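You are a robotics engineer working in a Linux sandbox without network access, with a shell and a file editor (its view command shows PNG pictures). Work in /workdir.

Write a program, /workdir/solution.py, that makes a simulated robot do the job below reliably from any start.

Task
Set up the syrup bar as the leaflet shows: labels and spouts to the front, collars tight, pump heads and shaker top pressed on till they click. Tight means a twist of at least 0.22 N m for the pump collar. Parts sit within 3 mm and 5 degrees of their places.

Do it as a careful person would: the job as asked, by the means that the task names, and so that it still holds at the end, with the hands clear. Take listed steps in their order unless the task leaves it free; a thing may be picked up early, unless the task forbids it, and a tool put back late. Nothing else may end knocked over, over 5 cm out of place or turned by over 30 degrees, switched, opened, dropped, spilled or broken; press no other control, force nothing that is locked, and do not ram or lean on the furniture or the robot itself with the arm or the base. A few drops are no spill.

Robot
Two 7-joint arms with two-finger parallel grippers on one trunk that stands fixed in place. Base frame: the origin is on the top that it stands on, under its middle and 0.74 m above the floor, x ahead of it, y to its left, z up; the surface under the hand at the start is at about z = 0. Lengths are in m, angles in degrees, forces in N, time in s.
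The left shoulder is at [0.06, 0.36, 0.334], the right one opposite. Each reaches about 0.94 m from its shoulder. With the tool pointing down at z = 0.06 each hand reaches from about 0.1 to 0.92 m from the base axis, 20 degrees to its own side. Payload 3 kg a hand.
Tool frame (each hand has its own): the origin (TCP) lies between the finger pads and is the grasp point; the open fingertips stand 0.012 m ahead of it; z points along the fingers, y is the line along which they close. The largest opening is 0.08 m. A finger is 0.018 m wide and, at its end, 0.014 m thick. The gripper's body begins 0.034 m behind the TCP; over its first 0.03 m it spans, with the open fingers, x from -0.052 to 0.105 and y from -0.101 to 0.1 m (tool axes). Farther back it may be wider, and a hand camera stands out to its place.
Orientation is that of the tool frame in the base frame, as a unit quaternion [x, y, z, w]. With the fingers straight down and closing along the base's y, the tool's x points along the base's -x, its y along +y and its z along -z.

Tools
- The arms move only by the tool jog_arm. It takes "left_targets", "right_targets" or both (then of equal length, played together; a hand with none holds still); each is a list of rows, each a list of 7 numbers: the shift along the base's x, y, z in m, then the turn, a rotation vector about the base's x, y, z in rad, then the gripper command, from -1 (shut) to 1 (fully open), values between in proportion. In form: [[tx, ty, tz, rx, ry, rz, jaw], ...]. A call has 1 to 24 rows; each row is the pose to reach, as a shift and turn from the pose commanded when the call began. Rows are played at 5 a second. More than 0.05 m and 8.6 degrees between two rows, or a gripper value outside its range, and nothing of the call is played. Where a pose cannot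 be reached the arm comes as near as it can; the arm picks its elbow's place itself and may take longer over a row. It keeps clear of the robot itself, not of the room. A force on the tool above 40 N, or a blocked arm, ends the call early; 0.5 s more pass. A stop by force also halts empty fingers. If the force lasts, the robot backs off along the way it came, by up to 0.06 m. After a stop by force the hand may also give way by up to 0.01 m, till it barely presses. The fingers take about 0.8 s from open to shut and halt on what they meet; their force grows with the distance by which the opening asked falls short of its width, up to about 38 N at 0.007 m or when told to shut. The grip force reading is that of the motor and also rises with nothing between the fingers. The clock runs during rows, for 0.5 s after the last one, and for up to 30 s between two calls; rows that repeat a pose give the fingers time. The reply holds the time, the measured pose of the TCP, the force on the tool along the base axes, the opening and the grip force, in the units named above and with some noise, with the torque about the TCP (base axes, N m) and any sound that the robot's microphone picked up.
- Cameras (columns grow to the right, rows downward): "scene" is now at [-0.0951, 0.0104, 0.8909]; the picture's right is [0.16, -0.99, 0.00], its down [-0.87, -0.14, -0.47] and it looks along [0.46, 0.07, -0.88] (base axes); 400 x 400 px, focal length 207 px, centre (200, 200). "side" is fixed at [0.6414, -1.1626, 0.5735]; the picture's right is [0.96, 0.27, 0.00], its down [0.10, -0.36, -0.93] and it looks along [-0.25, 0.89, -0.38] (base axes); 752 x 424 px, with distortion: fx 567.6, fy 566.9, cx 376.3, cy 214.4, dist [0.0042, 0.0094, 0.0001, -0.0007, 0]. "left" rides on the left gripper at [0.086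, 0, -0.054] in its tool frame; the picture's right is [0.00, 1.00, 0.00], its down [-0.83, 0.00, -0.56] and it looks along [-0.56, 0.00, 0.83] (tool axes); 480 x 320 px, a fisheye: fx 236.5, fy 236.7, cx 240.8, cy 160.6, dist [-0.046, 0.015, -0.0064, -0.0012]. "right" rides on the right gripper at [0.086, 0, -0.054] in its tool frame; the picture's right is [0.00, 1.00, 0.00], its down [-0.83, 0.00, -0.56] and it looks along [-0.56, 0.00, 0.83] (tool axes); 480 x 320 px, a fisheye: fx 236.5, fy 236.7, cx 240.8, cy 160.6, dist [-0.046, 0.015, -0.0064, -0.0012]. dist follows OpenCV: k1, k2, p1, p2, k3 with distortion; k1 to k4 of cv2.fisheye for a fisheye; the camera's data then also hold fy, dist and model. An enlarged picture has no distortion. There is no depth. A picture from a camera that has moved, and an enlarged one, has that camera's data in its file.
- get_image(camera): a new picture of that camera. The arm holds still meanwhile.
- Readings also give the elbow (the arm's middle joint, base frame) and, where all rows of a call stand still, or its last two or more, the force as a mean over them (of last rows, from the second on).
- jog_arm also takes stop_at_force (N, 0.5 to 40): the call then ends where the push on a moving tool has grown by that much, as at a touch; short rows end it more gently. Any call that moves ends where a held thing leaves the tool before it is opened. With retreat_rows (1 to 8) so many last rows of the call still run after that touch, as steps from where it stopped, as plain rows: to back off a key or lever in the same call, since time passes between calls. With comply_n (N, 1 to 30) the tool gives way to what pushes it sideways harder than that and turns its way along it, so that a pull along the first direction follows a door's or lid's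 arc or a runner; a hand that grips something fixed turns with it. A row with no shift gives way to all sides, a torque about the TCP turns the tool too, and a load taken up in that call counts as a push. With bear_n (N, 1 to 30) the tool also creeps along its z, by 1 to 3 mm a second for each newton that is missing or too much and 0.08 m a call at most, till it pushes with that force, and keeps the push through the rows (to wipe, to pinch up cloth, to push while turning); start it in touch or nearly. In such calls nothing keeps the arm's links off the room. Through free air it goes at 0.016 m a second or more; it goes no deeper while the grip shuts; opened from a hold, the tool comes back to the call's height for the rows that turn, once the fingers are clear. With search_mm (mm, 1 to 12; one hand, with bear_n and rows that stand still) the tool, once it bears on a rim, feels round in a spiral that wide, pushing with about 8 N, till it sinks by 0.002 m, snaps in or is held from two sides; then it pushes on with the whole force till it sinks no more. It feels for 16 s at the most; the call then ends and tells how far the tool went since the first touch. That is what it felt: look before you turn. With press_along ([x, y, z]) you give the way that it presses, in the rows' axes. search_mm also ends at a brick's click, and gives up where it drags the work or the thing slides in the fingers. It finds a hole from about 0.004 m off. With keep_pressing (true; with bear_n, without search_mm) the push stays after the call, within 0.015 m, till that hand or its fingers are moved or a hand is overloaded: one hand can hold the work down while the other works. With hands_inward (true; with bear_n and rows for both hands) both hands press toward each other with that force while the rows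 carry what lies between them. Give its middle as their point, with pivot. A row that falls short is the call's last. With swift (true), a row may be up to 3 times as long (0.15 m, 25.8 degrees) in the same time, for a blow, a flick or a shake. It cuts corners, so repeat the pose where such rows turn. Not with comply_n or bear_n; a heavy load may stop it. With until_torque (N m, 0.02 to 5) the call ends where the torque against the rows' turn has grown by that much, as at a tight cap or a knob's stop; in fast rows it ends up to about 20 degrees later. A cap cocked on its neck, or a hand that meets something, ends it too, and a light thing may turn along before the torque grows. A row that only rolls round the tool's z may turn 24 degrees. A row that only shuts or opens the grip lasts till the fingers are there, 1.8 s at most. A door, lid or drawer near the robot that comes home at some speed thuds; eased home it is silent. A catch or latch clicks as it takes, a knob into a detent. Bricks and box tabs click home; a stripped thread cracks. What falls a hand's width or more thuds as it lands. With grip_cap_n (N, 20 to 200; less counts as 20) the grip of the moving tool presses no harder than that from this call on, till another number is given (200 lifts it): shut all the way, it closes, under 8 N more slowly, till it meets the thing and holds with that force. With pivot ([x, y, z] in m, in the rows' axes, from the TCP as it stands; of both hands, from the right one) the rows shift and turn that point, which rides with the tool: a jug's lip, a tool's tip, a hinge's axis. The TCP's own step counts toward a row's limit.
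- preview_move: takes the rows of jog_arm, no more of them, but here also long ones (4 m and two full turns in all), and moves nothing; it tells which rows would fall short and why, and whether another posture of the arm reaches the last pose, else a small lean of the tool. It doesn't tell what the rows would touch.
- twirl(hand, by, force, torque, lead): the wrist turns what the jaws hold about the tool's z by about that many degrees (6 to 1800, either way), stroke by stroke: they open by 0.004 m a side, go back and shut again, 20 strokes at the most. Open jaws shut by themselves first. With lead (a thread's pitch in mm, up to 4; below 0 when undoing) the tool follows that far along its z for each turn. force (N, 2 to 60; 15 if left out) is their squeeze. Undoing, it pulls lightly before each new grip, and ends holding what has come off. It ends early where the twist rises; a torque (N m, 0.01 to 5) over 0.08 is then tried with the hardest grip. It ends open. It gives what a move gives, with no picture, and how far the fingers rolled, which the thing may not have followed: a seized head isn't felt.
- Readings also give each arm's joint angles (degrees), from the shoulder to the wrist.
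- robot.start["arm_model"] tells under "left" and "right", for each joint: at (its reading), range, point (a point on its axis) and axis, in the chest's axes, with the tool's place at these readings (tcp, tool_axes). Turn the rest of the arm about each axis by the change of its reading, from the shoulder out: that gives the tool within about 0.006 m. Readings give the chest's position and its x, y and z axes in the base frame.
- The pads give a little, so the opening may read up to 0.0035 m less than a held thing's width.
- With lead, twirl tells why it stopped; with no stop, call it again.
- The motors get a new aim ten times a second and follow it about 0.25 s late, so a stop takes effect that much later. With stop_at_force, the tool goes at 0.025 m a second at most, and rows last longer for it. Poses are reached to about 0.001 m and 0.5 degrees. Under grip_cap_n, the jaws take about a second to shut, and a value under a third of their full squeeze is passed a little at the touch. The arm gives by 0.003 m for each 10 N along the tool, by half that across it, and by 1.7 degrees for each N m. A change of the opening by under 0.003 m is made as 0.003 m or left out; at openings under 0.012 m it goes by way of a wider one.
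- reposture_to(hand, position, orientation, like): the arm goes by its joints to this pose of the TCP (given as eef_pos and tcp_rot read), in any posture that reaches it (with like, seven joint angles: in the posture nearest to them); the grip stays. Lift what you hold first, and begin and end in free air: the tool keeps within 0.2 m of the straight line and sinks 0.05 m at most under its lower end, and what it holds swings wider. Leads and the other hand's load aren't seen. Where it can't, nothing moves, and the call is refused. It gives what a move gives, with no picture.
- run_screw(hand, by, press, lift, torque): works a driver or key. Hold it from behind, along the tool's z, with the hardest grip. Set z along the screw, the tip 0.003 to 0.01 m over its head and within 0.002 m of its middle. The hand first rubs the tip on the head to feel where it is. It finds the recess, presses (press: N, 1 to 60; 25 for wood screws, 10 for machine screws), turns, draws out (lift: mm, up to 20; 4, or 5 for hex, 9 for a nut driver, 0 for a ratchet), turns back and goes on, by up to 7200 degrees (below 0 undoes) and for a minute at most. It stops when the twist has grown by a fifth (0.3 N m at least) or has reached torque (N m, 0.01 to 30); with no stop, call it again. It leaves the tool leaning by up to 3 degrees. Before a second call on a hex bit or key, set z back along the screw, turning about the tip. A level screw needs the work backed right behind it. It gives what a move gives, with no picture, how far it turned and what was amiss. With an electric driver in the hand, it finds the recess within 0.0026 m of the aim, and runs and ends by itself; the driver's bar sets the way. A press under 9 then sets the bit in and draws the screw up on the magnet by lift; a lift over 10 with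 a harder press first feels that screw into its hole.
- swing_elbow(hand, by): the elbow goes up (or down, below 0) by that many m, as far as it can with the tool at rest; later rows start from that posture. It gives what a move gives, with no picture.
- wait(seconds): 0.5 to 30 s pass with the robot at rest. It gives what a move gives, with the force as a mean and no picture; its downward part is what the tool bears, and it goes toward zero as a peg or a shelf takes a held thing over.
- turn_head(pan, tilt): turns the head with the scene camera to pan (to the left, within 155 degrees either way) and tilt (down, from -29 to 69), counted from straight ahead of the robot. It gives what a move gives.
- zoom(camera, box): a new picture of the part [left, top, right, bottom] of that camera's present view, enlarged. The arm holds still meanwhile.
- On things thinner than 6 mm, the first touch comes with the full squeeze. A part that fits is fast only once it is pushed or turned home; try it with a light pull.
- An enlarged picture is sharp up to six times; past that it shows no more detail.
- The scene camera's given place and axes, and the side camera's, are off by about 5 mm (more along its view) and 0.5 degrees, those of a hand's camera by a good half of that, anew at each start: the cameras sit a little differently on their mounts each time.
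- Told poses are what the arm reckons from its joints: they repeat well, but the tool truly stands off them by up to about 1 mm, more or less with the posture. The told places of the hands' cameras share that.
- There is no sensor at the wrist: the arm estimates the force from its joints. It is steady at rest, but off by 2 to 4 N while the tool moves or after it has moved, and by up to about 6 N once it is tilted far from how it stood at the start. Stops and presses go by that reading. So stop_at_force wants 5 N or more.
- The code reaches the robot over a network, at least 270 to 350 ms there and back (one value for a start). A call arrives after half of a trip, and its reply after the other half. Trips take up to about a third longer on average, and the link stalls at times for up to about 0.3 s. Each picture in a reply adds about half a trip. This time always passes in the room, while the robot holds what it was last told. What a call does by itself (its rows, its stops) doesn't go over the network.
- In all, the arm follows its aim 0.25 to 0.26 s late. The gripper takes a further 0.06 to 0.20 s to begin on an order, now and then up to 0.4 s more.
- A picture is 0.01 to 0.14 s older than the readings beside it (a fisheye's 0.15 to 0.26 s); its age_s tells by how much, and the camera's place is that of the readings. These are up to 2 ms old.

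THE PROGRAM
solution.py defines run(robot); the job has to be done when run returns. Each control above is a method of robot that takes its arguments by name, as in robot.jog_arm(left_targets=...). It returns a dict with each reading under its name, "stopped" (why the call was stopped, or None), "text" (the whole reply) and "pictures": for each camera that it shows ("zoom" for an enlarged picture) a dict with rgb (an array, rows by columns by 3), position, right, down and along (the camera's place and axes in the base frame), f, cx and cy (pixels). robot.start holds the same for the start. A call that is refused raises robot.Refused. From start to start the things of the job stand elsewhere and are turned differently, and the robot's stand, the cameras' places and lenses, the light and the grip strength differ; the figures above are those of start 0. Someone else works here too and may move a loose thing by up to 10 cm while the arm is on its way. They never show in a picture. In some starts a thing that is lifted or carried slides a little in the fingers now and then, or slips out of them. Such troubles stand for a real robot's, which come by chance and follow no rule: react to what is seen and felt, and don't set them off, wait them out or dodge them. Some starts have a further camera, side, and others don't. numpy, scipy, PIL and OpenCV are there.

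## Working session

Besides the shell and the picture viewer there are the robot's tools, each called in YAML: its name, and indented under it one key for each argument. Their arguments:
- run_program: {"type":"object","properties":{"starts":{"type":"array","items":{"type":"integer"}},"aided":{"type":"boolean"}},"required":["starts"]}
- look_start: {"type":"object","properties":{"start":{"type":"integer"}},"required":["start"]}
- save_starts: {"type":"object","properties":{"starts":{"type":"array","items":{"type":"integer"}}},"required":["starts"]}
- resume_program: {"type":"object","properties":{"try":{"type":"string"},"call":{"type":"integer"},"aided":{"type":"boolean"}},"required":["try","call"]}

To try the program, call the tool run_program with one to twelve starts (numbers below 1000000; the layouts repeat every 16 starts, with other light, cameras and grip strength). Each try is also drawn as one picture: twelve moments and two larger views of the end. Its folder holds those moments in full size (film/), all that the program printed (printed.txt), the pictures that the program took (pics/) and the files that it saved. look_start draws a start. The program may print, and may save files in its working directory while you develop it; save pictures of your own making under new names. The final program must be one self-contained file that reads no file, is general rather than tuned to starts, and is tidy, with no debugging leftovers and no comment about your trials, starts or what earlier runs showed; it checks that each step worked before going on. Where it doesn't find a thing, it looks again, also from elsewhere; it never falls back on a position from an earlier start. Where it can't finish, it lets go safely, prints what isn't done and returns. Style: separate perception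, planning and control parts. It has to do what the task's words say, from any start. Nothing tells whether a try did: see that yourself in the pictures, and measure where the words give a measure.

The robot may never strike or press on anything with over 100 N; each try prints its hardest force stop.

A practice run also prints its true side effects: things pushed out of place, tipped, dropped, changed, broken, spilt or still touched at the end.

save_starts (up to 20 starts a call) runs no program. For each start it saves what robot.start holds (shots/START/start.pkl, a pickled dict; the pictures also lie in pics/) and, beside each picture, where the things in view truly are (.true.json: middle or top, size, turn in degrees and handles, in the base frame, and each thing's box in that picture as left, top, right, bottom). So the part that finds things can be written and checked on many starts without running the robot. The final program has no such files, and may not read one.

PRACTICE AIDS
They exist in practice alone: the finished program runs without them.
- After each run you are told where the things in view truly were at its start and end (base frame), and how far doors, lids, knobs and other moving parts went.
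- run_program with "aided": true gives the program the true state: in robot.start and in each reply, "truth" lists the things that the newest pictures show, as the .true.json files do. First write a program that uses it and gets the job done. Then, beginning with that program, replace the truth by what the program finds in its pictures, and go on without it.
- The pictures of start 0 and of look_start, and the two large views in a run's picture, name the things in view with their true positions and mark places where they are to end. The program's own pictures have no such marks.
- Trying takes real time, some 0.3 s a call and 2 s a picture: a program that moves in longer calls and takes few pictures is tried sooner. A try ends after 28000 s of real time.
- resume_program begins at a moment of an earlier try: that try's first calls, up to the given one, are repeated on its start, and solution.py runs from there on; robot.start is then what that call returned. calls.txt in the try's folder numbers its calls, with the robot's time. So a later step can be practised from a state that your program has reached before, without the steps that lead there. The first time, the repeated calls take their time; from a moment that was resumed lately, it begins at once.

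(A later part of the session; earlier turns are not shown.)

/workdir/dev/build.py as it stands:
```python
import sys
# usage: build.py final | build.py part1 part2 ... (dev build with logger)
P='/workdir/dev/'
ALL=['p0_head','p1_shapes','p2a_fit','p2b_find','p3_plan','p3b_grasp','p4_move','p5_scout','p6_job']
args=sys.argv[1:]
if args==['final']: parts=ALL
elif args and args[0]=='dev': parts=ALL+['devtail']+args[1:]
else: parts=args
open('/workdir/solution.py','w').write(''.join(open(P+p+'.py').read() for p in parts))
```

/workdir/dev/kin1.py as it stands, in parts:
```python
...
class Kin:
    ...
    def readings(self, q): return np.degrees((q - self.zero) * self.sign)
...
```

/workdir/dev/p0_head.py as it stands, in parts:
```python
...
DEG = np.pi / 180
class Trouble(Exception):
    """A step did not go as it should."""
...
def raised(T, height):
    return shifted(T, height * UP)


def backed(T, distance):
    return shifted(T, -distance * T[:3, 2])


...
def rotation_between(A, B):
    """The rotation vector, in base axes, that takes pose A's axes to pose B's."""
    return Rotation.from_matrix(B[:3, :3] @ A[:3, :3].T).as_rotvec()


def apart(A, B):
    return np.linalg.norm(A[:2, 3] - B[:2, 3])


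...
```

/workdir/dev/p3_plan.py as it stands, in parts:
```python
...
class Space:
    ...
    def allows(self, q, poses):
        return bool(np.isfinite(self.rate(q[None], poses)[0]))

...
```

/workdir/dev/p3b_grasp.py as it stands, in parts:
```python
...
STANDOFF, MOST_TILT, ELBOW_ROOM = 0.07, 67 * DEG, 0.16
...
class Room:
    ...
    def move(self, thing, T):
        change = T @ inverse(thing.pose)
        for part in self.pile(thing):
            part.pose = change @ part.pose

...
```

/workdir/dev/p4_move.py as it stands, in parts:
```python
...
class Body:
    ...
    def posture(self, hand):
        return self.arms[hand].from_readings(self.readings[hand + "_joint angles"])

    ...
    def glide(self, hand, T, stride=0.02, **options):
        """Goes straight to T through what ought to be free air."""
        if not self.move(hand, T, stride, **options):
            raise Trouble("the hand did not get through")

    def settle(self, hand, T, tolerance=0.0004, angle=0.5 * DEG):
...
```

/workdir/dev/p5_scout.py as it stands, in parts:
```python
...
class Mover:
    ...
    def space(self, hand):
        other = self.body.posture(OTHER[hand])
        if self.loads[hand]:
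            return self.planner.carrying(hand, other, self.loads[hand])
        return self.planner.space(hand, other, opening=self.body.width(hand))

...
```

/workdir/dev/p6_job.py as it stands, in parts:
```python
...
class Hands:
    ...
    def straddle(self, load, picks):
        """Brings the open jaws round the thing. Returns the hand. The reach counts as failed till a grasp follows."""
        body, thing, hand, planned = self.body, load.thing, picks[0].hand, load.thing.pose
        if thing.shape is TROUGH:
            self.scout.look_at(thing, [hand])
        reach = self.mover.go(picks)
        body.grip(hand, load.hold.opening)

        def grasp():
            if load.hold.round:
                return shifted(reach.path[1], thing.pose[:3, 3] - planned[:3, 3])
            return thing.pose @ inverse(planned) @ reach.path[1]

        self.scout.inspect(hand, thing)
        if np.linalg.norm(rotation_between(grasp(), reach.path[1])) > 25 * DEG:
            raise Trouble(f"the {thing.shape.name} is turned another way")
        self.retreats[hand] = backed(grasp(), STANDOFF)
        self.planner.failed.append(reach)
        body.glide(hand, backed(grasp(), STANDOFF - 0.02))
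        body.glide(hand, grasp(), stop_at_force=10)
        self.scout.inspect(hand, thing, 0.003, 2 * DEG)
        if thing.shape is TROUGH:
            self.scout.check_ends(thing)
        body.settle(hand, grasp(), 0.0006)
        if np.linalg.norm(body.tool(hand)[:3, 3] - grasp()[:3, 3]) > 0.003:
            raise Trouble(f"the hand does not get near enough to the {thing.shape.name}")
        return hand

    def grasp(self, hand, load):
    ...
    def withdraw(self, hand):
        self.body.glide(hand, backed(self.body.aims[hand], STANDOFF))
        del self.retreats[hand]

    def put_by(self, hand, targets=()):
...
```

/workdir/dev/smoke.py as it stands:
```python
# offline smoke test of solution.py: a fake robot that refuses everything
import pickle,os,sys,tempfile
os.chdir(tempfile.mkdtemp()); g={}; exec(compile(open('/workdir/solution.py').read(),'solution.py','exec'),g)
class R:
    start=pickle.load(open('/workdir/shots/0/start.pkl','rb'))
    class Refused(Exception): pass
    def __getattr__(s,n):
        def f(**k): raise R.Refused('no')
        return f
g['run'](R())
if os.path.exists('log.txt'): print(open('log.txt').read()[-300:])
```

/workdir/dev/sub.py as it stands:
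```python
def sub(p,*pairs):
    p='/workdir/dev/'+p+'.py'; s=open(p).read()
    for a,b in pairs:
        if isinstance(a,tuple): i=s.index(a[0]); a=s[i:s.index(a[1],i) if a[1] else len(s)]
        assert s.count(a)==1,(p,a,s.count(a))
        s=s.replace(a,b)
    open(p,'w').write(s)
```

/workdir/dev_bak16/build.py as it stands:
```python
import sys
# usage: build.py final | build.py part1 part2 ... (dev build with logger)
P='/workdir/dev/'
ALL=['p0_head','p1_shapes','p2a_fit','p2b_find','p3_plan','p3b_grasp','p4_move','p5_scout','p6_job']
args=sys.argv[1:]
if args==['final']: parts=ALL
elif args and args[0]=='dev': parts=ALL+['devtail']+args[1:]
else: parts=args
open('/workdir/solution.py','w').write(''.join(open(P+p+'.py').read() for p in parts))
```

```bash
cd /workdir; W=200 dev/ctx 048_start247 'did not get through' 16 0 | grep -v zoom; echo; W=200 dev/ctx 048_start251 'did not get through' 30 14 | grep -v zoom; grep -n "def allows" -A14 dev/p3_plan.py
```

```text
#386 jog r d=[ 0. 0. 40.] j=-1.00 n=3 p [0.2552 0.3261 0.0543] F [1.5 -2.1 -1.2] w 0.0273 32.5 
#387 rep r p [0.2554 0.3256 0.2536] F [0.7 0.1 -1.0] w 0.0273 32.9 dq 2 
#388 rep r p [0.4139 0.3104 0.3686] F [-1.5 -2.6 -1.2] w 0.0273 32.9 dq 1 
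#389 rep r p [0.4148 0.3103 0.2394] F [2.3 0.6 0.3] w 0.0273 33.3 dq 1 
#390 jog r d=[ 0.1 18. -0. ] j=-1.00 n=1 p [0.4146 0.3286 0.239] F [0.9 -2.1 -0.8] w 0.0273 33.1 
 #391 in hand 0.71 184 [ 2.2 0.2 -0.1] [-0. -0. 0.4] | before 
 #391 measure pump 0.64 203 moved [0.3 1.5 0. ] 0.0 ERR [0.3 0.5 0. ] yaw 0.0 tilt 0.0/0
#392 jog r d=[ 2.4 -16.7 -0.1] j=-1.00 n=1 p [0.4167 0.3115 0.2387] F [0.7 -1.7 1.6] w 0.0273 33.4 
#393 jog {F8} r d=[ 0. 0. -31.] j=-1.00 n=2 p [0.4168 0.3121 0.2075] F [1.8 -1.5 1.3] w 0.0273 33.1 
#394 jog {F7} r d=[ 0. 0. -20.9] j=-1.00 n=11 p [0.4172 0.312 0.2002] F [1.6 -0.1 0.8] w 0.0273 33.0 stopped in row 7: FORCE
#395 jog {F22} r d=[ 0. 0. -22.6] j=-1.00 n=12 p [0.4175 0.3135 0.1934] F [-1.0 -5.7 20.7] w 0.0273 32.8 heard: snap
#396 jog r d=[0. 0. 0.] j=0.15 n=1 p [0.4176 0.3134 0.1933] F [1.3 -1.3 -2.2] w 0.0462 0.1 
 #397 measure pump head 0.67 198 moved [ 0.8 1. -0.1] -0.0 
#398 jog r d=[-0.6 -0.7 70. ] j=0.15 n=4 p [0.4167 0.3112 0.2481] F [0.9 -2.1 -2.3] w 0.0462 0.0 
!! head of the cake batter flask: the hand did not get through

 rack [ 471.47 -503.28 0. ] 92 
 pump [ 474.13 -581.24 6. ] 92 ERR [-2.9 -3.2 0. ] yaw 0.0 tilt 0.0/0
 pump [ 472.36 -529.27 6. ] 92 ERR [-2.6 -3.3 0. ] yaw 0.0 tilt 0.0/0
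 pump [ 470.58 -477.3 6. ] 92 ERR [-2.4 -3.3 0. ] yaw 0.0 tilt 0.0/0
 pump [ 468.81 -425.33 6. ] 92 ERR [-1.2 -3.3 0. ] yaw 0.0 tilt 0.0/0
 cake batter flask [449.35 122.32 0. ] 81 {2: 0.0} ERR [ 1.4 1.3 -0.5] yaw -1.1 tilt 0.0/0
 chocolate flask [500.93 209.92 0. ] 84 {2: 0.01} ERR [ 2.9 1.9 -0.5] yaw 0.6 tilt 0.0/0
 raspberry flask [ 42.76 155.33 0. ] 89 ERR [-1.2 3.3 -0.5] yaw -2.4 tilt 0.0/0
 mint flask [120.03 -80.9 0. ] 25 ERR [-2. 1.1 -0.5] yaw -0.3 tilt 0.0/0
 sprinkle shaker [337.68 175.19 0. ] 0 ERR [0.7 2.2 0. ] yaw -0.0 tilt 0.0/0
 drip trough [ 216.27 -164.91 0. ] 95 
 pump collar [ 306.98 -569.12 0. ] 0 
 pump collar [ 313.9 -379.07 0. ] 0 ERR [-2.1 -1.1 -0.5] yaw 0.0 tilt 0.0/0
 pump collar [ 214. -365.37 0. ] 0 ERR [-3. 0.6 -0.5] yaw 0.0 tilt 0.0/0
 pump head [ 305.2 -511.53 0. ] 85 ERR [-2.4 -1.4 -0.5] yaw -0.1 tilt 0.0/0
 pump head [ 382.7 -359.78 0. ] -11 ERR [-2.4 -0.9 -0.5] yaw -1.4 tilt 0.0/0
 pump head [291.15 282.92 0. ] -13 
 pump collar [ 225.96 -482.72 0. ] 0 ERR [-0. -0.7 -0.5] yaw 0.0 tilt 0.0/0
 pump head [215.23 111.08 0. ] 17 
 shaker top [212.23 15.49 0. ] 51 
#85 rep l p [0.2604 -0.1443 0.1645] F [0.3 -0.8 -1.1] w 0.0799 0.1 dq 1 
 #86 measure drip trough 0.76 277 moved [-2.3 56.7 -0.1] -0.0 ERR [ 1. -1.2 -0.1] yaw 0.2 tilt 0.0/0
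#87 rep l p [0.1968 -0.1662 0.1498] F [0.5 -0.8 -0.9] w 0.0799 0.0 dq 3 
#88 rep l p [0.1976 -0.1668 0.0902] F [-0.8 -0.9 1.2] w 0.0799 0.0 dq 4 
#89 jog l d=[0. 0. 0.] j=-0.55 n=1 p [0.1974 -0.1668 0.0903] F [-0.9 -1.1 1.1] w 0.0181 0.1 
 #90 measure drip trough 0.42 210 moved [-0.5 -0. -0.1] -0.0 ERR [ 0.5 -1.2 -0.1] yaw 0.2 tilt 0.0/0
#91 jog l d=[ -2.8 56.7 -20. ] j=-0.55 n=4 p [0.1948 -0.1108 0.0716] F [0.9 -2.6 2.6] w 0.0181 0.0 
#92 jog {F10} l d=[ 0. 0. -50.] j=-0.55 n=3 p [0.1944 -0.1107 0.0696] F [0.2 -1.3 -0.6] w 0.0181 0.0 stopped in row 1: FORCE
!! drip trough: the hand did not get through
#93 jog l d=[-0. 0.8 20.4] r0.8 j=-0.55 n=2 p [0.1944 -0.1092 0.0899] F [-0.8 -0.8 -1.7] w 0.0181 0.1 
#94 rep l p [0.1949 -0.109 0.1497] F [0.5 -0.2 -1.1] w 0.0181 0.1 dq 1 
#95 rep l p [0.1658 -0.0957 0.1651] F [1.0 -1.6 -1.5] w 0.0181 0.1 dq 5 
 #96 measure drip trough 0.78 297 moved [-0.7 0.1 -0. ] 0.1 ERR [-0.2 -1.1 -0. ] yaw 0.2 tilt 0.0/0
#97 rep l p [0.2344 -0.1242 0.1496] F [-2.8 -1.7 -0.4] w 0.0181 0.1 dq 0 
#98 rep l p [0.2342 -0.1241 0.0898] F [-1.2 -0.5 -0.3] w 0.0181 0.0 dq 0 
#99 jog l d=[0. 0. 0.] j=-0.55 n=1 p [0.2342 -0.1241 0.0899] F [-0.9 -0.3 0.1] w 0.0181 0.0 
 #100 measure drip trough 0.66 253 moved [ 0.9 0.1 -0.1] -0.2 ERR [ 0.6 -1. -0.1] yaw 0.0 tilt 0.0/0
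#101 jog l d=[ -0.4 5.3 -19.3] j=-0.55 n=2 p [0.2339 -0.1195 0.0703] F [-1.2 -0.6 0.8] w 0.0181 0.1 
#102 jog {F10} l d=[ -1.1 12.9 -48.3] j=-0.55 n=3 p [0.2326 -0.1064 0.0221] F [-1.1 -1.0 1.4] w 0.0181 0.1 
 #103 measure drip trough 0.59 163 moved [-0.1 -0. 0.2] 0.2 ERR [ 0.5 -1. 0.2] yaw 0.2 tilt 0.0/0
202:    def allows(self, q, poses):
203-        return bool(np.isfinite(self.rate(q[None], poses)[0]))
204-
205-    def best_postures(self, poses, near=None):
206-        """(cost, start posture) for going straight through `poses`, the best first."""
207-        q = self.arm.postures(poses[0])
208-        if len(q):
209-            q = q[np.minimum(*self.clearances(q)) > 0]
210-        if not len(q):
211-            return []
212-        cost = self.rate(q, poses)
213-        if near is not None:
214-            cost = cost + 0.15 * np.abs(q - near).max(-1)
215-        return [(cost[i], q[i]) for i in np.argsort(cost) if np.isfinite(cost[i])]
216-
```

```bash
cd /workdir; grep -n "def rate" -A22 dev/p3_plan.py; grep -n "def apart" -A4 dev/p0_head.py; cat > /tmp/e4.py <<'EOF'
exec(open('/workdir/dev/sub.py').read())
sub('p4_move', ('''        """Goes straight to T through what ought to be free air."""
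        if not self.move(hand, T, stride, **options):
            raise Trouble("the hand did not get through")
''','''        """Goes straight to T through what ought to be free air. After a push it first falls short by what the arm gave."""
        for _ in range(2):
            if self.move(hand, T, stride, **options):
                return
            if self.readings["stopped"]:
                raise Trouble(f"the hand stopped on its way: {self.readings['stopped']}")
        raise Trouble("the hand does not get there")
'''))
sub('p6_job', ('''        if np.linalg.norm(rotation_between(grasp(), reach.path[1])) > 25 * DEG:
            raise Trouble(f"the {thing.shape.name} is turned another way")
        self.retreats[hand] = backed(grasp(), STANDOFF)
        self.planner.failed.append(reach)
        body.glide(hand, backed(grasp(), STANDOFF - 0.02))
''','''        path = [backed(grasp(), STANDOFF - 0.02), grasp(), raised(grasp(), load.hold.lift)]
        swing = np.linalg.norm(rotation_between(grasp(), reach.path[1]))
        as_planned = apart(grasp(), reach.path[1]) < 0.006 and swing < 4 * DEG
        if not as_planned and (swing > 25 * DEG or not self.mover.space(hand).allows(body.posture(hand), path)):
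            raise Trouble(f"the {thing.shape.name} has to be taken another way")
        self.retreats[hand] = backed(grasp(), STANDOFF)
        self.planner.failed.append(reach)
        body.glide(hand, path[0])
'''))
EOF
python3 /tmp/e4.py; grep -n "def follow" -A24 dev/p3_plan.py; grep -n "def steer" -A10 dev/p5_scout.py | tail -5;  grep -n "allows(" dev/p*.py | cut -c1-190
```

```text
184:    def rate(self, q, poses):
185-        """A cost for each start posture of going straight through `poses`; infinite where it can't."""
186-        trail, keeps_up = self.arm.follow(q, poses)
187-        joints = self.arm.joint_room(trail).min(0)
188-        cost = np.full(len(q), np.inf)
189-        ok = np.flatnonzero(keeps_up & (joints > JOINT_MARGIN) & (trail[..., 3].max(0) < STRETCHED))
190-        if len(ok):
191-            trail = trail[:, ok]
192-            links, hand = (room.min(0) for room in self.clearances(trail))
193-            agility = np.linalg.svd(self.arm.jacobian(self.arm.frames(trail[[0, -1]])), compute_uv=False)[..., -1].min(0)
194-            feet = (self._gaps(self.arm.balls(trail, HAND_BALLS), self.feet, ARM_BALLS[0, 4]) - HAND_BALLS[:, 4]).min((0, 2))
195-            value = (250 * np.clip(0.036 - feet, 0, 1)
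196-                     + 3 * np.clip(1 - links / 0.06, 0, 1) ** 2 + 2 * np.clip(1 - hand / 0.02, 0, 1) ** 2
197-                     + 3 * np.clip(1 - joints[ok] / (25 * DEG), 0, 1) ** 2 + 3 * np.clip(1 - agility / 0.1, 0, 1) ** 2
198-                     + 0.25 * (((trail[0] - EASY_POSTURE) * [0.6, 0.7, 1, 0.3, 1.2, 0.5, 0.5]) ** 2).sum(-1))
199-            cost[ok] = np.where((links > 0) & (hand > 0) & (agility > 0.025), value, np.inf)
200-        return cost
201-
202-    def allows(self, q, poses):
203-        return bool(np.isfinite(self.rate(q[None], poses)[0]))
204-
205-    def best_postures(self, poses, near=None):
206-        """(cost, start posture) for going straight through `poses`, the best first."""
86:def apart(A, B):
87-    return np.linalg.norm(A[:2, 3] - B[:2, 3])
88-
89-
90-def tool_pose(position, heading, tilt=0.0):
126:    def follow(self, q, poses):
127-        """The postures (steps, n, 7) that straight moves through `poses` lead to, and which ones keep up."""
128-        trail, keeps_up = [q], np.ones(len(q), bool)
129-        for A, B in zip(poses, poses[1:]):
130-            shift, spin = B[:3, 3] - A[:3, 3], rotation_between(A, B)
131-            count = int(max(np.linalg.norm(shift) / 0.03, np.linalg.norm(spin) / (10 * DEG))) + 1
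132-            for t in np.arange(1, count + 1) / count:
133-                T = pose(A[:3, 3] + t * shift, Rotation.from_rotvec(t * spin).as_matrix() @ A[:3, :3])
134-                q, error = self.step_to(self.step_to(q, T)[0], T)
135-                keeps_up &= (error < 0.005) & (np.abs(q - trail[-1]).max(-1) < 25 * DEG)
136-                trail.append(q)
137-        return np.array(trail), keeps_up
138-
139-    def balls(self, q, table):
140-        links = table[:, 0].astype(int)
141-        frames = self.frames(q)[..., links, :3, :]
142-        return (frames[..., :3] @ (table[:, 1:4] * self.mirror[links])[..., None])[..., 0] + frames[..., 3]
143-
144-
145-class Space:
146-    """What one arm, with its opening and load, has to keep clear of, and how far the load may lean on its way."""
147-
148-    def __init__(self, arm, solids, other_arm, other_q, opening=0.08, load=(), max_lean=np.pi):
149-        fingers = FINGER_BALLS + [0, 0, opening / 2, 0, 0]
150-        self.arm, self.solids, self.max_lean = arm, list(solids), max_lean
41-        return (np.abs(arm.follow(start[None], poses)[0][-1, 0] - goal).max() < slack and self.space(hand).allows(start, poses)
42-                and all(self.body.move(hand, T) for T in poses[1:]))
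43-
44-    def travel(self, hand, goal):
45-        """Returns whether the tool got to where the posture has it. A move that the robot refuses is made by rows or in part."""
dev/p3_plan.py:202:    def allows(self, q, poses):
dev/p5_scout.py:41:        return (np.abs(arm.follow(start[None], poses)[0][-1, 0] - goal).max() < slack and self.space(hand).allows(start, poses)
dev/p5_scout.py:75:                if self.body.is_at(hand, reach.posture) or reach.space.allows(self.body.posture(hand), reach.path):
dev/p5_scout.py:313:            if k == 0 or space.allows(self.body.posture(hand), [shifted(tool, shift / 2), shifted(tool, shift)]):
dev/p6_job.py:35:        if not as_planned and (swing > 25 * DEG or not self.mover.space(hand).allows(body.posture(hand), path)):
```

```bash
cd /workdir; cat > /tmp/e5.py <<'EOF'
exec(open('/workdir/dev/sub.py').read())
sub('p4_move', ('''        """Goes straight to T through what ought to be free air. After a push it first falls short by what the arm gave."""
        for _ in range(2):
            if self.move(hand, T, stride, **options):
                return
            if self.readings["stopped"]:
                raise Trouble(f"the hand stopped on its way: {self.readings['stopped']}")
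        raise Trouble("the hand does not get there")
''','''        """Goes straight to T through what ought to be free air."""
        if not self.move(hand, T, stride, **options):
            raise Trouble(f"the hand did not get through: {self.readings['stopped'] or 'it fell short'}")
'''))
sub('p6_job', ('''        path = [backed(grasp(), STANDOFF - 0.02), grasp(), raised(grasp(), load.hold.lift)]
''','''        path = [body.aims[hand], backed(grasp(), STANDOFF - 0.02), grasp(), raised(grasp(), load.hold.lift)]
'''),('body.glide(hand, path[0])','body.glide(hand, path[1])'),
('''        self.body.glide(hand, backed(self.body.aims[hand], STANDOFF))
        del self.retreats[hand]
''','''        """Backs the open hand away. After a push, the first move may fall short by what the arm gave."""
        clear = backed(self.body.aims[hand], STANDOFF)
        if not self.body.move(hand, clear):
            self.body.glide(hand, clear)
        del self.retreats[hand]
'''))
EOF
python3 /tmp/e5.py; sed -n '/def straddle/,/def grasp(self/p' dev/p6_job.py; python3 dev/build.py dev && python3 dev/smoke.py | tail -2 | cut -c1-100; export OMP_NUM_THREADS=1 OPENBLAS_NUM_THREADS=1; timeout 300 python3 dev/kin.py 2 | cut -c1-400
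```

```text
    def straddle(self, load, picks):
        """Brings the open jaws round the thing. Returns the hand. The reach counts as failed till a grasp follows."""
        body, thing, hand, planned = self.body, load.thing, picks[0].hand, load.thing.pose
        if thing.shape is TROUGH:
            self.scout.look_at(thing, [hand])
        reach = self.mover.go(picks)
        body.grip(hand, load.hold.opening)

        def grasp():
            if load.hold.round:
                return shifted(reach.path[1], thing.pose[:3, 3] - planned[:3, 3])
            return thing.pose @ inverse(planned) @ reach.path[1]

        self.scout.inspect(hand, thing)
        path = [body.aims[hand], backed(grasp(), STANDOFF - 0.02), grasp(), raised(grasp(), load.hold.lift)]
        swing = np.linalg.norm(rotation_between(grasp(), reach.path[1]))
        as_planned = apart(grasp(), reach.path[1]) < 0.006 and swing < 4 * DEG
        if not as_planned and (swing > 25 * DEG or not self.mover.space(hand).allows(body.posture(hand), path)):
            raise Trouble(f"the {thing.shape.name} has to be taken another way")
        self.retreats[hand] = backed(grasp(), STANDOFF)
        self.planner.failed.append(reach)
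        body.glide(hand, path[1])
        body.glide(hand, grasp(), stop_at_force=10)
        self.scout.inspect(hand, thing, 0.003, 2 * DEG)
        if thing.shape is TROUGH:
            self.scout.check_ends(thing)
        body.settle(hand, grasp(), 0.0006)
        if np.linalg.norm(body.tool(hand)[:3, 3] - grasp()[:3, 3]) > 0.003:
            raise Trouble(f"the hand does not get near enough to the {thing.shape.name}")
        return hand

    def grasp(self, hand, load):
REAL 0 cpu 1 MB 98

2 cpu 100 {'rep': 93, 'jog': 221, 'deg': 4304} |dr r:1.5 |ca l:1.2 |ch l/-15:1.8 |ra l:1.1 |mi l/-15:1.6 |pu l/-15:1.5 |pu l:1.8 |pu l:1.9 |pu l/15:1.5 |co l:2.2 |co l:1.9 |co l:2.1 |co l:2.3 |he r/-30:3.3 |he r:2.7 |he r:3.2 |he l/-50S:3.3 by l:2.3 (16s) |sp l/-30:1.7 |sh l/-15:1.6
```

run_program:
  starts: [419,413,242,244,260,261,262,263,264,265]
  aided: true

```text
start 419: the program ran to its end; ended at 1428 s after 598 calls; force stops 0; side effects: none; picture: runs/050_start419/film.png
truly, at the start (base frame, m): syrup stand middle [0.392, -0.154, 0.022], turned 90.0 degrees; drip trough middle [0.24, -0.112, 0.01], turned -93.0 degrees; cake batter syrup flask middle [0.362, 0.198, 0.068], turned -29.0 degrees; pump middle [0.49, -0.406, 0.084], turned -95.0 degrees; chocolate syrup flask middle [0.118, -0.083, 0.068], turned 83.0 degrees; pump middle [0.486, -0.458, 0.084], turned -95.0 degrees; raspberry syrup flask middle [0.466, 0.236, 0.068], turned 20.0 degrees; pump middle [0.481, -0.51, 0.084], turned -95.0 degrees; mint syrup flask middle [0.133, 0.005, 0.068], turned 171.0 degrees; pump middle [0.477, -0.562, 0.084], turned -95.0 degrees; sprinkle shaker middle [0.366, 0.34, 0.034], turned -82.0 degrees; pump collar middle [0.28, -0.384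, 0.009], turned -101.0 degrees; pump head middle [0.403, -0.448, 0.011], turned -7.0 degrees; pump collar middle [0.188, -0.458, 0.009], turned -57.0 degrees; pump head middle [0.333, -0.483, 0.011], turned -121.0 degrees; pump collar middle [0.208, -0.534, 0.009], turned -98.0 degrees
truly, at the end (base frame, m): syrup stand middle [0.392, -0.154, 0.022], turned 90.0 degrees; drip trough middle [0.426, -0.191, 0.026], turned -90.0 degrees; cake batter syrup flask middle [0.369, -0.306, 0.084], turned 90.0 degrees; pump middle [0.369, -0.306, 0.113], turned -97.0 degrees; chocolate syrup flask middle [0.367, -0.231, 0.084], turned 91.0 degrees; pump middle [0.367, -0.231, 0.113], turned -58.0 degrees; raspberry syrup flask middle [0.367, -0.154, 0.084], turned 92.0 degrees; pump middle [0.367, -0.155, 0.113], turned -28.0 degrees; mint syrup flask middle [0.365, -0.078, 0.084], turned 91.0 degrees; pump middle [0.366, -0.078, 0.113], turned -30.0 degrees; sprinkle shaker middle [0.366, -0.002, 0.05], turned 68.0 degrees; pump collar middle [0.369, -0.306, 0.147], turned -78.0 degrees; pump head middle [0.386, -0.078, 0.191], turned 90.0 degrees; pump collar middle [0.367, -0.154, 0.147], turned 106.0 degrees; pump head middle [0.389, -0.306, 0.191], turned 91.0 degrees; pump collar middle [0.365, -0.078, 0.147], turned 42.0 degrees
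The syrup bar is set up.

start 413: the program ran to its end; ended at 1555 s after 649 calls; force stops 0; side effects: none; picture: runs/050_start413/film.png
truly, at the start (base frame, m): syrup stand middle [0.384, -0.144, 0.022], turned -90.0 degrees; drip trough middle [0.244, -0.102, 0.01], turned 84.0 degrees; cake batter syrup flask middle [0.426, 0.194, 0.068], turned -33.0 degrees; pump middle [0.438, -0.415, 0.084], turned -88.0 degrees; chocolate syrup flask middle [0.052, 0.162, 0.068], turned 31.0 degrees; pump middle [0.44, -0.467, 0.084], turned -88.0 degrees; raspberry syrup flask middle [0.519, 0.207, 0.068], turned -117.0 degrees; pump middle [0.442, -0.519, 0.084], turned -88.0 degrees; mint syrup flask middle [0.502, -0.087, 0.068], turned -129.0 degrees; pump middle [0.444, -0.571, 0.084], turned -88.0 degrees; sprinkle shaker middle [0.405, 0.3, 0.034], turned -60.0 degrees; pump collar middle [0.225, -0.385, 0.009], turned -102.0 degrees; pump head middle [0.346, -0.401, 0.011], turned -26.0 degrees; pump collar middle [0.163, -0.431, 0.009], turned -101.0 degrees; pump head middle [0.334, -0.495, 0.011], turned -4.0 degrees; pump collar middle [0.232, -0.476, 0.009], turned -113.0 degrees
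truly, at the end (base frame, m): syrup stand middle [0.384, -0.144, 0.022], turned -90.0 degrees; drip trough middle [0.351, -0.106, 0.026], turned 90.0 degrees; cake batter syrup flask middle [0.408, 0.008, 0.084], turned -89.0 degrees; pump middle [0.408, 0.008, 0.113], turned -61.0 degrees; chocolate syrup flask middle [0.408, -0.068, 0.084], turned -89.0 degrees; pump middle [0.408, -0.068, 0.113], turned -28.0 degrees; raspberry syrup flask middle [0.409, -0.144, 0.084], turned -90.0 degrees; pump middle [0.41, -0.144, 0.113], turned -29.0 degrees; mint syrup flask middle [0.41, -0.22, 0.084], turned -91.0 degrees; pump middle [0.41, -0.22, 0.113], turned -64.0 degrees; sprinkle shaker middle [0.41, -0.296, 0.05], turned -89.0 degrees; pump collar middle [0.408, 0.008, 0.147], turned -176.0 degrees; pump head middle [0.388, -0.068, 0.191], turned -90.0 degrees; pump collar middle [0.41, -0.22, 0.147], turned 68.0 degrees; pump head middle [0.389, -0.144, 0.191], turned -90.0 degrees; pump collar middle [0.408, -0.068, 0.147], turned -5.0 degrees
The syrup bar is set up.

start 242: the program ran to its end; ended at 1445 s after 582 calls; force stops 0; side effects: none; picture: runs/050_start242/film.png
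truly, at the start (base frame, m): syrup stand middle [0.397, 0.147, 0.022], turned -90.0 degrees; drip trough middle [0.231, 0.184, 0.01], turned -83.0 degrees; cake batter syrup flask middle [0.55, 0.5, 0.068], turned 56.0 degrees; pump middle [0.496, -0.153, 0.084], turned -100.0 degrees; chocolate syrup flask middle [0.218, 0.638, 0.068], turned -21.0 degrees; pump middle [0.487, -0.204, 0.084], turned -100.0 degrees; raspberry syrup flask middle [0.457, 0.556, 0.068], turned 134.0 degrees; pump middle [0.479, -0.255, 0.084], turned -100.0 degrees; mint syrup flask middle [0.384, 0.417, 0.068], turned 37.0 degrees; pump middle [0.47, -0.307, 0.084], turned -100.0 degrees; sprinkle shaker middle [0.335, 0.574, 0.034], turned -115.0 degrees; pump collar middle [0.198, -0.012, 0.009], turned -179.0 degrees; pump head middle [0.364, -0.109, 0.011], turned 97.0 degrees; pump collar middle [0.185, -0.143, 0.009], turned -108.0 degrees; pump head middle [0.366, -0.196, 0.011], turned -7.0 degrees; pump collar middle [0.26, -0.16, 0.009], turned -89.0 degrees
truly, at the end (base frame, m): syrup stand middle [0.397, 0.147, 0.022], turned -90.0 degrees; drip trough middle [0.364, 0.185, 0.026], turned -90.0 degrees; cake batter syrup flask middle [0.421, 0.299, 0.084], turned -91.0 degrees; pump middle [0.421, 0.299, 0.113], turned -120.0 degrees; chocolate syrup flask middle [0.422, 0.224, 0.084], turned -91.0 degrees; pump middle [0.422, 0.224, 0.113], turned -61.0 degrees; raspberry syrup flask middle [0.423, 0.147, 0.084], turned -89.0 degrees; pump middle [0.422, 0.147, 0.113], turned -60.0 degrees; mint syrup flask middle [0.423, 0.071, 0.084], turned -89.0 degrees; pump middle [0.423, 0.071, 0.113], turned -29.0 degrees; sprinkle shaker middle [0.423, -0.004, 0.05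], turned -145.0 degrees; pump collar middle [0.421, 0.299, 0.147], turned -164.0 degrees; pump head middle [0.401, 0.223, 0.191], turned -89.0 degrees; pump collar middle [0.423, 0.147, 0.147], turned -62.0 degrees; pump head middle [0.402, 0.147, 0.191], turned -90.0 degrees; pump collar middle [0.422, 0.224, 0.147], turned 2.0 degrees
The syrup bar is set up.

start 244: the program ran to its end; ended at 1354 s after 587 calls; force stops 0; side effects: none; picture: runs/050_start244/film.png
truly, at the start (base frame, m): syrup stand middle [0.435, -0.06, 0.022], turned -92.0 degrees; drip trough middle [0.296, -0.017, 0.01], turned -93.0 degrees; cake batter syrup flask middle [0.456, 0.334, 0.068], turned 88.0 degrees; pump middle [0.469, -0.329, 0.084], turned -96.0 degrees; chocolate syrup flask middle [0.494, 0.224, 0.068], turned -153.0 degrees; pump middle [0.463, -0.381, 0.084], turned -96.0 degrees; raspberry syrup flask middle [0.5, 0.438, 0.068], turned -49.0 degrees; pump middle [0.458, -0.433, 0.084], turned -96.0 degrees; mint syrup flask middle [0.343, 0.293, 0.068], turned 107.0 degrees; pump middle [0.453, -0.484, 0.084], turned -96.0 degrees; sprinkle shaker middle [0.327, 0.408, 0.034], turned -61.0 degrees; pump collar middle [0.185, -0.288, 0.009], turned -116.0 degrees; pump head middle [0.351, -0.298, 0.011], turned 111.0 degrees; pump collar middle [0.248, -0.316, 0.009], turned -99.0 degrees; pump head middle [0.355, -0.383, 0.011], turned 33.0 degrees; pump collar middle [0.206, -0.429, 0.009], turned -69.0 degrees
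truly, at the end (base frame, m): syrup stand middle [0.435, -0.06, 0.022], turned -92.0 degrees; drip trough middle [0.403, -0.022, 0.026], turned -92.0 degrees; cake batter syrup flask middle [0.464, 0.091, 0.084], turned -92.0 degrees; pump middle [0.464, 0.092, 0.113], turned -32.0 degrees; chocolate syrup flask middle [0.463, 0.015, 0.084], turned -91.0 degrees; pump middle [0.463, 0.015, 0.113], turned -61.0 degrees; raspberry syrup flask middle [0.461, -0.061, 0.084], turned -91.0 degrees; pump middle [0.461, -0.06, 0.113], turned -60.0 degrees; mint syrup flask middle [0.459, -0.137, 0.084], turned -91.0 degrees; pump middle [0.459, -0.138, 0.113], turned -62.0 degrees; sprinkle shaker middle [0.456, -0.213, 0.05], turned -93.0 degrees; pump collar middle [0.463, 0.015, 0.147], turned -72.0 degrees; pump head middle [0.44, -0.06, 0.191], turned -92.0 degrees; pump collar middle [0.464, 0.091, 0.147], turned -23.0 degrees; pump head middle [0.438, -0.137, 0.191], turned -91.0 degrees; pump collar middle [0.461, -0.061, 0.147], turned 156.0 degrees
The syrup bar is set up.

start 260: the program ran to its end; ended at 1409 s after 605 calls; force stops 0; side effects: none; picture: runs/050_start260/film.png
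truly, at the start (base frame, m): syrup stand middle [0.435, -0.06, 0.022], turned -92.0 degrees; drip trough middle [0.296, -0.017, 0.01], turned -93.0 degrees; cake batter syrup flask middle [0.456, 0.334, 0.068], turned 88.0 degrees; pump middle [0.469, -0.329, 0.084], turned -96.0 degrees; chocolate syrup flask middle [0.494, 0.224, 0.068], turned -153.0 degrees; pump middle [0.463, -0.381, 0.084], turned -96.0 degrees; raspberry syrup flask middle [0.5, 0.438, 0.068], turned -49.0 degrees; pump middle [0.458, -0.433, 0.084], turned -96.0 degrees; mint syrup flask middle [0.343, 0.293, 0.068], turned 107.0 degrees; pump middle [0.453, -0.484, 0.084], turned -96.0 degrees; sprinkle shaker middle [0.327, 0.408, 0.034], turned -61.0 degrees; pump collar middle [0.185, -0.288, 0.009], turned -116.0 degrees; pump head middle [0.351, -0.298, 0.011], turned 111.0 degrees; pump collar middle [0.248, -0.316, 0.009], turned -99.0 degrees; pump head middle [0.355, -0.383, 0.011], turned 33.0 degrees; pump collar middle [0.206, -0.429, 0.009], turned -69.0 degrees
truly, at the end (base frame, m): syrup stand middle [0.435, -0.06, 0.022], turned -92.0 degrees; drip trough middle [0.403, -0.02, 0.026], turned -92.0 degrees; cake batter syrup flask middle [0.464, 0.091, 0.084], turned -92.0 degrees; pump middle [0.464, 0.091, 0.113], turned -32.0 degrees; chocolate syrup flask middle [0.462, 0.015, 0.084], turned -91.0 degrees; pump middle [0.463, 0.015, 0.113], turned -60.0 degrees; raspberry syrup flask middle [0.46, -0.061, 0.084], turned -92.0 degrees; pump middle [0.46, -0.062, 0.113], turned -61.0 degrees; mint syrup flask middle [0.459, -0.136, 0.084], turned -92.0 degrees; pump middle [0.459, -0.136, 0.113], turned -61.0 degrees; sprinkle shaker middle [0.457, -0.212,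 0.05], turned -92.0 degrees; pump collar middle [0.462, 0.015, 0.147], turned -158.0 degrees; pump head middle [0.442, 0.015, 0.191], turned -91.0 degrees; pump collar middle [0.464, 0.091, 0.147], turned -21.0 degrees; pump head middle [0.439, -0.061, 0.191], turned -91.0 degrees; pump collar middle [0.46, -0.061, 0.147], turned 155.0 degrees
The syrup bar is set up.

start 261: the program ran to its end; ended at 1346 s after 554 calls; force stops 0; side effects: none; picture: runs/050_start261/film.png
truly, at the start (base frame, m): syrup stand middle [0.38, -0.05, 0.022], turned -89.0 degrees; drip trough middle [0.508, 0.027, 0.01], turned -99.0 degrees; cake batter syrup flask middle [0.436, 0.244, 0.068], turned -175.0 degrees; pump middle [0.482, -0.354, 0.084], turned -105.0 degrees; chocolate syrup flask middle [0.506, 0.471, 0.068], turned 173.0 degrees; pump middle [0.468, -0.405, 0.084], turned -105.0 degrees; raspberry syrup flask middle [0.498, 0.348, 0.068], turned -135.0 degrees; pump middle [0.455, -0.455, 0.084], turned -105.0 degrees; mint syrup flask middle [0.208, 0.011, 0.068], turned 123.0 degrees; pump middle [0.442, -0.505, 0.084], turned -105.0 degrees; sprinkle shaker middle [0.23, 0.412, 0.034], turned -48.0 degrees; pump collar middle [0.168, -0.248, 0.009], turned 109.0 degrees; pump head middle [0.328, -0.306, 0.011], turned -11.0 degrees; pump collar middle [0.227, -0.219, 0.009], turned -91.0 degrees; pump head middle [0.349, -0.401, 0.011], turned -20.0 degrees; pump collar middle [0.232, -0.449, 0.009], turned -94.0 degrees
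truly, at the end (base frame, m): syrup stand middle [0.38, -0.05, 0.022], turned -89.0 degrees; drip trough middle [0.346, -0.011, 0.026], turned -89.0 degrees; cake batter syrup flask middle [0.404, 0.103, 0.084], turned -89.0 degrees; pump middle [0.405, 0.103, 0.113], turned -59.0 degrees; chocolate syrup flask middle [0.405, 0.027, 0.084], turned -89.0 degrees; pump middle [0.404, 0.027, 0.113], turned -59.0 degrees; raspberry syrup flask middle [0.406, -0.05, 0.084], turned -89.0 degrees; pump middle [0.406, -0.05, 0.113], turned -59.0 degrees; mint syrup flask middle [0.405, -0.126, 0.084], turned -89.0 degrees; pump middle [0.405, -0.126, 0.113], turned -60.0 degrees; sprinkle shaker middle [0.408, -0.202, 0.05], turned -48.0 degrees; pump collar middle [0.405, 0.027, 0.147], turned 44.0 degrees; pump head middle [0.385, -0.05, 0.191], turned -89.0 degrees; pump collar middle [0.404, 0.103, 0.147], turned -42.0 degrees; pump head middle [0.385, -0.126, 0.192], turned -89.0 degrees; pump collar middle [0.406, -0.05, 0.147], turned -14.0 degrees
The syrup bar is set up.

start 262: the program ran to its end; ended at 677 s after 280 calls; force stops 0; side effects: none; picture: runs/050_start262/film.png
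truly, at the start (base frame, m): syrup stand middle [0.367, -0.011, 0.022], turned -87.0 degrees; drip trough middle [0.174, -0.002, 0.01], turned 54.0 degrees; cake batter syrup flask middle [0.355, 0.255, 0.068], turned -160.0 degrees; pump middle [0.416, -0.355, 0.084], turned -62.0 degrees; chocolate syrup flask middle [0.583, 0.41, 0.068], turned -24.0 degrees; pump middle [0.441, -0.401, 0.084], turned -62.0 degrees; raspberry syrup flask middle [0.489, 0.021, 0.068], turned 53.0 degrees; pump middle [0.465, -0.447, 0.084], turned -62.0 degrees; mint syrup flask middle [0.513, 0.26, 0.068], turned -8.0 degrees; pump middle [0.49, -0.493, 0.084], turned -62.0 degrees; sprinkle shaker middle [0.346, 0.335, 0.034], turned -76.0 degrees; pump collar middle [0.136, -0.214, 0.009], turned 123.0 degrees; pump head middle [0.311, -0.269, 0.011], turned -3.0 degrees; pump collar middle [0.223, -0.34, 0.009], turned -136.0 degrees; pump head middle [0.328, -0.381, 0.011], turned -6.0 degrees; pump collar middle [0.227, -0.413, 0.009], turned -62.0 degrees
truly, at the end (base frame, m): syrup stand middle [0.367, -0.011, 0.022], turned -87.0 degrees; drip trough middle [0.331, 0.024, 0.026], turned 93.0 degrees; cake batter syrup flask middle [0.384, 0.141, 0.084], turned -87.0 degrees; pump middle [0.416, -0.355, 0.084], turned -62.0 degrees; chocolate syrup flask middle [0.388, 0.066, 0.084], turned -86.0 degrees; pump middle [0.441, -0.401, 0.084], turned -62.0 degrees; raspberry syrup flask middle [0.392, -0.009, 0.084], turned -87.0 degrees; pump middle [0.465, -0.447, 0.084], turned -62.0 degrees; mint syrup flask middle [0.42, 0.261, 0.025], turned 180.0 degrees; pump middle [0.49, -0.493, 0.084], turned -62.0 degrees; sprinkle shaker middle [0.201, -0.009, 0.034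], turned -76.0 degrees; pump collar middle [0.136, -0.214, 0.009], turned 123.0 degrees; pump head middle [0.221, 0.071, 0.011], turned 0.0 degrees; pump collar middle [0.223, -0.34, 0.009], turned -136.0 degrees; pump head middle [0.328, -0.381, 0.011], turned -6.0 degrees; pump collar middle [0.227, -0.413, 0.009], turned -62.0 degrees
Stopped: the mint flask could not be fitted.
Not done, or not confirmed: mint flask, pump of the cake batter flask, pump of the chocolate flask, pump of the raspberry flask, pump of the mint flask, collar of the cake batter flask, collar of the chocolate flask, collar of the raspberry flask, collar of the mint flask, head of the cake batter flask, head of the chocolate flask, head of the raspberry flask, head of the mint flask, sprinkle shaker, shaker top.

start 263: the program ran to its end; ended at 1417 s after 566 calls; force stops 0; side effects: none; picture: runs/050_start263/film.png
truly, at the start (base frame, m): syrup stand middle [0.39, 0.16, 0.022], turned -90.0 degrees; drip trough middle [0.18, 0.229, 0.01], turned -89.0 degrees; cake batter syrup flask middle [0.506, 0.184, 0.068], turned -155.0 degrees; pump middle [0.43, -0.135, 0.084], turned -58.0 degrees; chocolate syrup flask middle [0.274, 0.189, 0.068], turned -130.0 degrees; pump middle [0.457, -0.179, 0.084], turned -58.0 degrees; raspberry syrup flask middle [0.332, 0.419, 0.068], turned -6.0 degrees; pump middle [0.485, -0.223, 0.084], turned -58.0 degrees; mint syrup flask middle [0.193, 0.654, 0.068], turned -87.0 degrees; pump middle [0.512, -0.267, 0.084], turned -58.0 degrees; sprinkle shaker middle [0.368, 0.597, 0.034], turned -129.0 degrees; pump collar middle [0.233, -0.081, 0.009], turned -65.0 degrees; pump head middle [0.336, -0.086, 0.011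], turned 5.0 degrees; pump collar middle [0.152, -0.124, 0.009], turned -118.0 degrees; pump head middle [0.322, -0.19, 0.011], turned -19.0 degrees; pump collar middle [0.196, -0.208, 0.009], turned -69.0 degrees
truly, at the end (base frame, m): syrup stand middle [0.39, 0.16, 0.022], turned -90.0 degrees; drip trough middle [0.356, 0.197, 0.026], turned -90.0 degrees; cake batter syrup flask middle [0.415, 0.312, 0.084], turned -89.0 degrees; pump middle [0.415, 0.312, 0.113], turned -60.0 degrees; chocolate syrup flask middle [0.415, 0.236, 0.084], turned -91.0 degrees; pump middle [0.415, 0.236, 0.113], turned -61.0 degrees; raspberry syrup flask middle [0.416, 0.159, 0.084], turned -90.0 degrees; pump middle [0.416, 0.16, 0.113], turned -31.0 degrees; mint syrup flask middle [0.415, 0.084, 0.084], turned -89.0 degrees; pump middle [0.415, 0.085, 0.113], turned -28.0 degrees; sprinkle shaker middle [0.415, 0.008, 0.05], turned 20.0 degrees; pump collar middle [0.415, 0.312, 0.147], turned -47.0 degrees; pump head middle [0.395, 0.236, 0.191], turned -90.0 degrees; pump collar middle [0.415, 0.236, 0.147], turned -42.0 degrees; pump head middle [0.395, 0.16, 0.191], turned -90.0 degrees; pump collar middle [0.416, 0.159, 0.147], turned 11.0 degrees
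The syrup bar is set up.

start 264: the program ran to its end; ended at 1410 s after 588 calls; force stops 0; side effects: none; picture: runs/050_start264/film.png
truly, at the start (base frame, m): syrup stand middle [0.414, 0.186, 0.022], turned -88.0 degrees; drip trough middle [0.205, 0.177, 0.01], turned 53.0 degrees; cake batter syrup flask middle [0.176, 0.468, 0.068], turned -122.0 degrees; pump middle [0.433, -0.099, 0.084], turned -93.0 degrees; chocolate syrup flask middle [0.356, 0.484, 0.068], turned -156.0 degrees; pump middle [0.431, -0.151, 0.084], turned -93.0 degrees; raspberry syrup flask middle [0.63, 0.452, 0.068], turned 32.0 degrees; pump middle [0.428, -0.203, 0.084], turned -93.0 degrees; mint syrup flask middle [0.528, 0.452, 0.068], turned 110.0 degrees; pump middle [0.426, -0.255, 0.084], turned -93.0 degrees; sprinkle shaker middle [0.375, 0.628, 0.034], turned -87.0 degrees; pump collar middle [0.151, -0.005, 0.009], turned -55.0 degrees; pump head middle [0.347, -0.102, 0.011], turned 13.0 degrees; pump collar middle [0.185, -0.084, 0.009], turned -36.0 degrees; pump head middle [0.345, -0.194, 0.011], turned -9.0 degrees; pump collar middle [0.137, -0.208, 0.009], turned -126.0 degrees
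truly, at the end (base frame, m): syrup stand middle [0.414, 0.186, 0.022], turned -88.0 degrees; drip trough middle [0.38, 0.222, 0.026], turned -88.0 degrees; cake batter syrup flask middle [0.434, 0.338, 0.084], turned -87.0 degrees; pump middle [0.434, 0.338, 0.113], turned -87.0 degrees; chocolate syrup flask middle [0.437, 0.262, 0.084], turned -87.0 degrees; pump middle [0.437, 0.262, 0.113], turned -58.0 degrees; raspberry syrup flask middle [0.44, 0.188, 0.084], turned -88.0 degrees; pump middle [0.44, 0.187, 0.113], turned -59.0 degrees; mint syrup flask middle [0.443, 0.112, 0.084], turned -88.0 degrees; pump middle [0.443, 0.112, 0.113], turned -57.0 degrees; sprinkle shaker middle [0.444, 0.035, 0.05], turned 95.0 degrees; pump collar middle [0.434, 0.338, 0.147], turned 55.0 degrees; pump head middle [0.42, 0.186, 0.191], turned -87.0 degrees; pump collar middle [0.437, 0.262, 0.147], turned 46.0 degrees; pump head middle [0.422, 0.111, 0.191], turned -88.0 degrees; pump collar middle [0.443, 0.112, 0.147], turned -15.0 degrees
The syrup bar is set up.

start 265: the program ran to its end; ended at 1447 s after 607 calls; force stops 0; side effects: none; picture: runs/050_start265/film.png
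truly, at the start (base frame, m): syrup stand middle [0.422, -0.047, 0.022], turned -95.0 degrees; drip trough middle [0.189, 0.004, 0.01], turned -136.0 degrees; cake batter syrup flask middle [0.187, 0.348, 0.068], turned -8.0 degrees; pump middle [0.48, -0.364, 0.084], turned -116.0 degrees; chocolate syrup flask middle [0.507, 0.201, 0.068], turned 85.0 degrees; pump middle [0.458, -0.41, 0.084], turned -116.0 degrees; raspberry syrup flask middle [0.485, 0.35, 0.068], turned 156.0 degrees; pump middle [0.435, -0.457, 0.084], turned -116.0 degrees; mint syrup flask middle [0.395, 0.287, 0.068], turned 138.0 degrees; pump middle [0.413, -0.504, 0.084], turned -116.0 degrees; sprinkle shaker middle [0.379, 0.421, 0.034], turned 52.0 degrees; pump collar middle [0.145, -0.218, 0.009], turned 96.0 degrees; pump head middle [0.333, -0.298, 0.011], turned 4.0 degrees; pump collar middle [0.192, -0.291, 0.009], turned -72.0 degrees; pump head middle [0.336, -0.402, 0.011], turned 2.0 degrees; pump collar middle [0.234, -0.404, 0.009], turned -103.0 degrees
truly, at the end (base frame, m): syrup stand middle [0.422, -0.047, 0.022], turned -95.0 degrees; drip trough middle [0.391, -0.008, 0.026], turned 85.0 degrees; cake batter syrup flask middle [0.46, 0.102, 0.084], turned -95.0 degrees; pump middle [0.459, 0.102, 0.113], turned -96.0 degrees; chocolate syrup flask middle [0.453, 0.026, 0.084], turned -93.0 degrees; pump middle [0.454, 0.026, 0.113], turned -62.0 degrees; raspberry syrup flask middle [0.448, -0.049, 0.084], turned -94.0 degrees; pump middle [0.447, -0.049, 0.113], turned -93.0 degrees; mint syrup flask middle [0.442, -0.125, 0.084], turned -94.0 degrees; pump middle [0.441, -0.126, 0.113], turned -65.0 degrees; sprinkle shaker middle [0.435, -0.201, 0.05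], turned -43.0 degrees; pump collar middle [0.46, 0.102, 0.147], turned 136.0 degrees; pump head middle [0.427, -0.047, 0.191], turned -95.0 degrees; pump collar middle [0.448, -0.049, 0.147], turned -121.0 degrees; pump head middle [0.421, -0.125, 0.191], turned -93.0 degrees; pump collar middle [0.442, -0.125, 0.147], turned 138.0 degrees
The syrup bar is set up.
```

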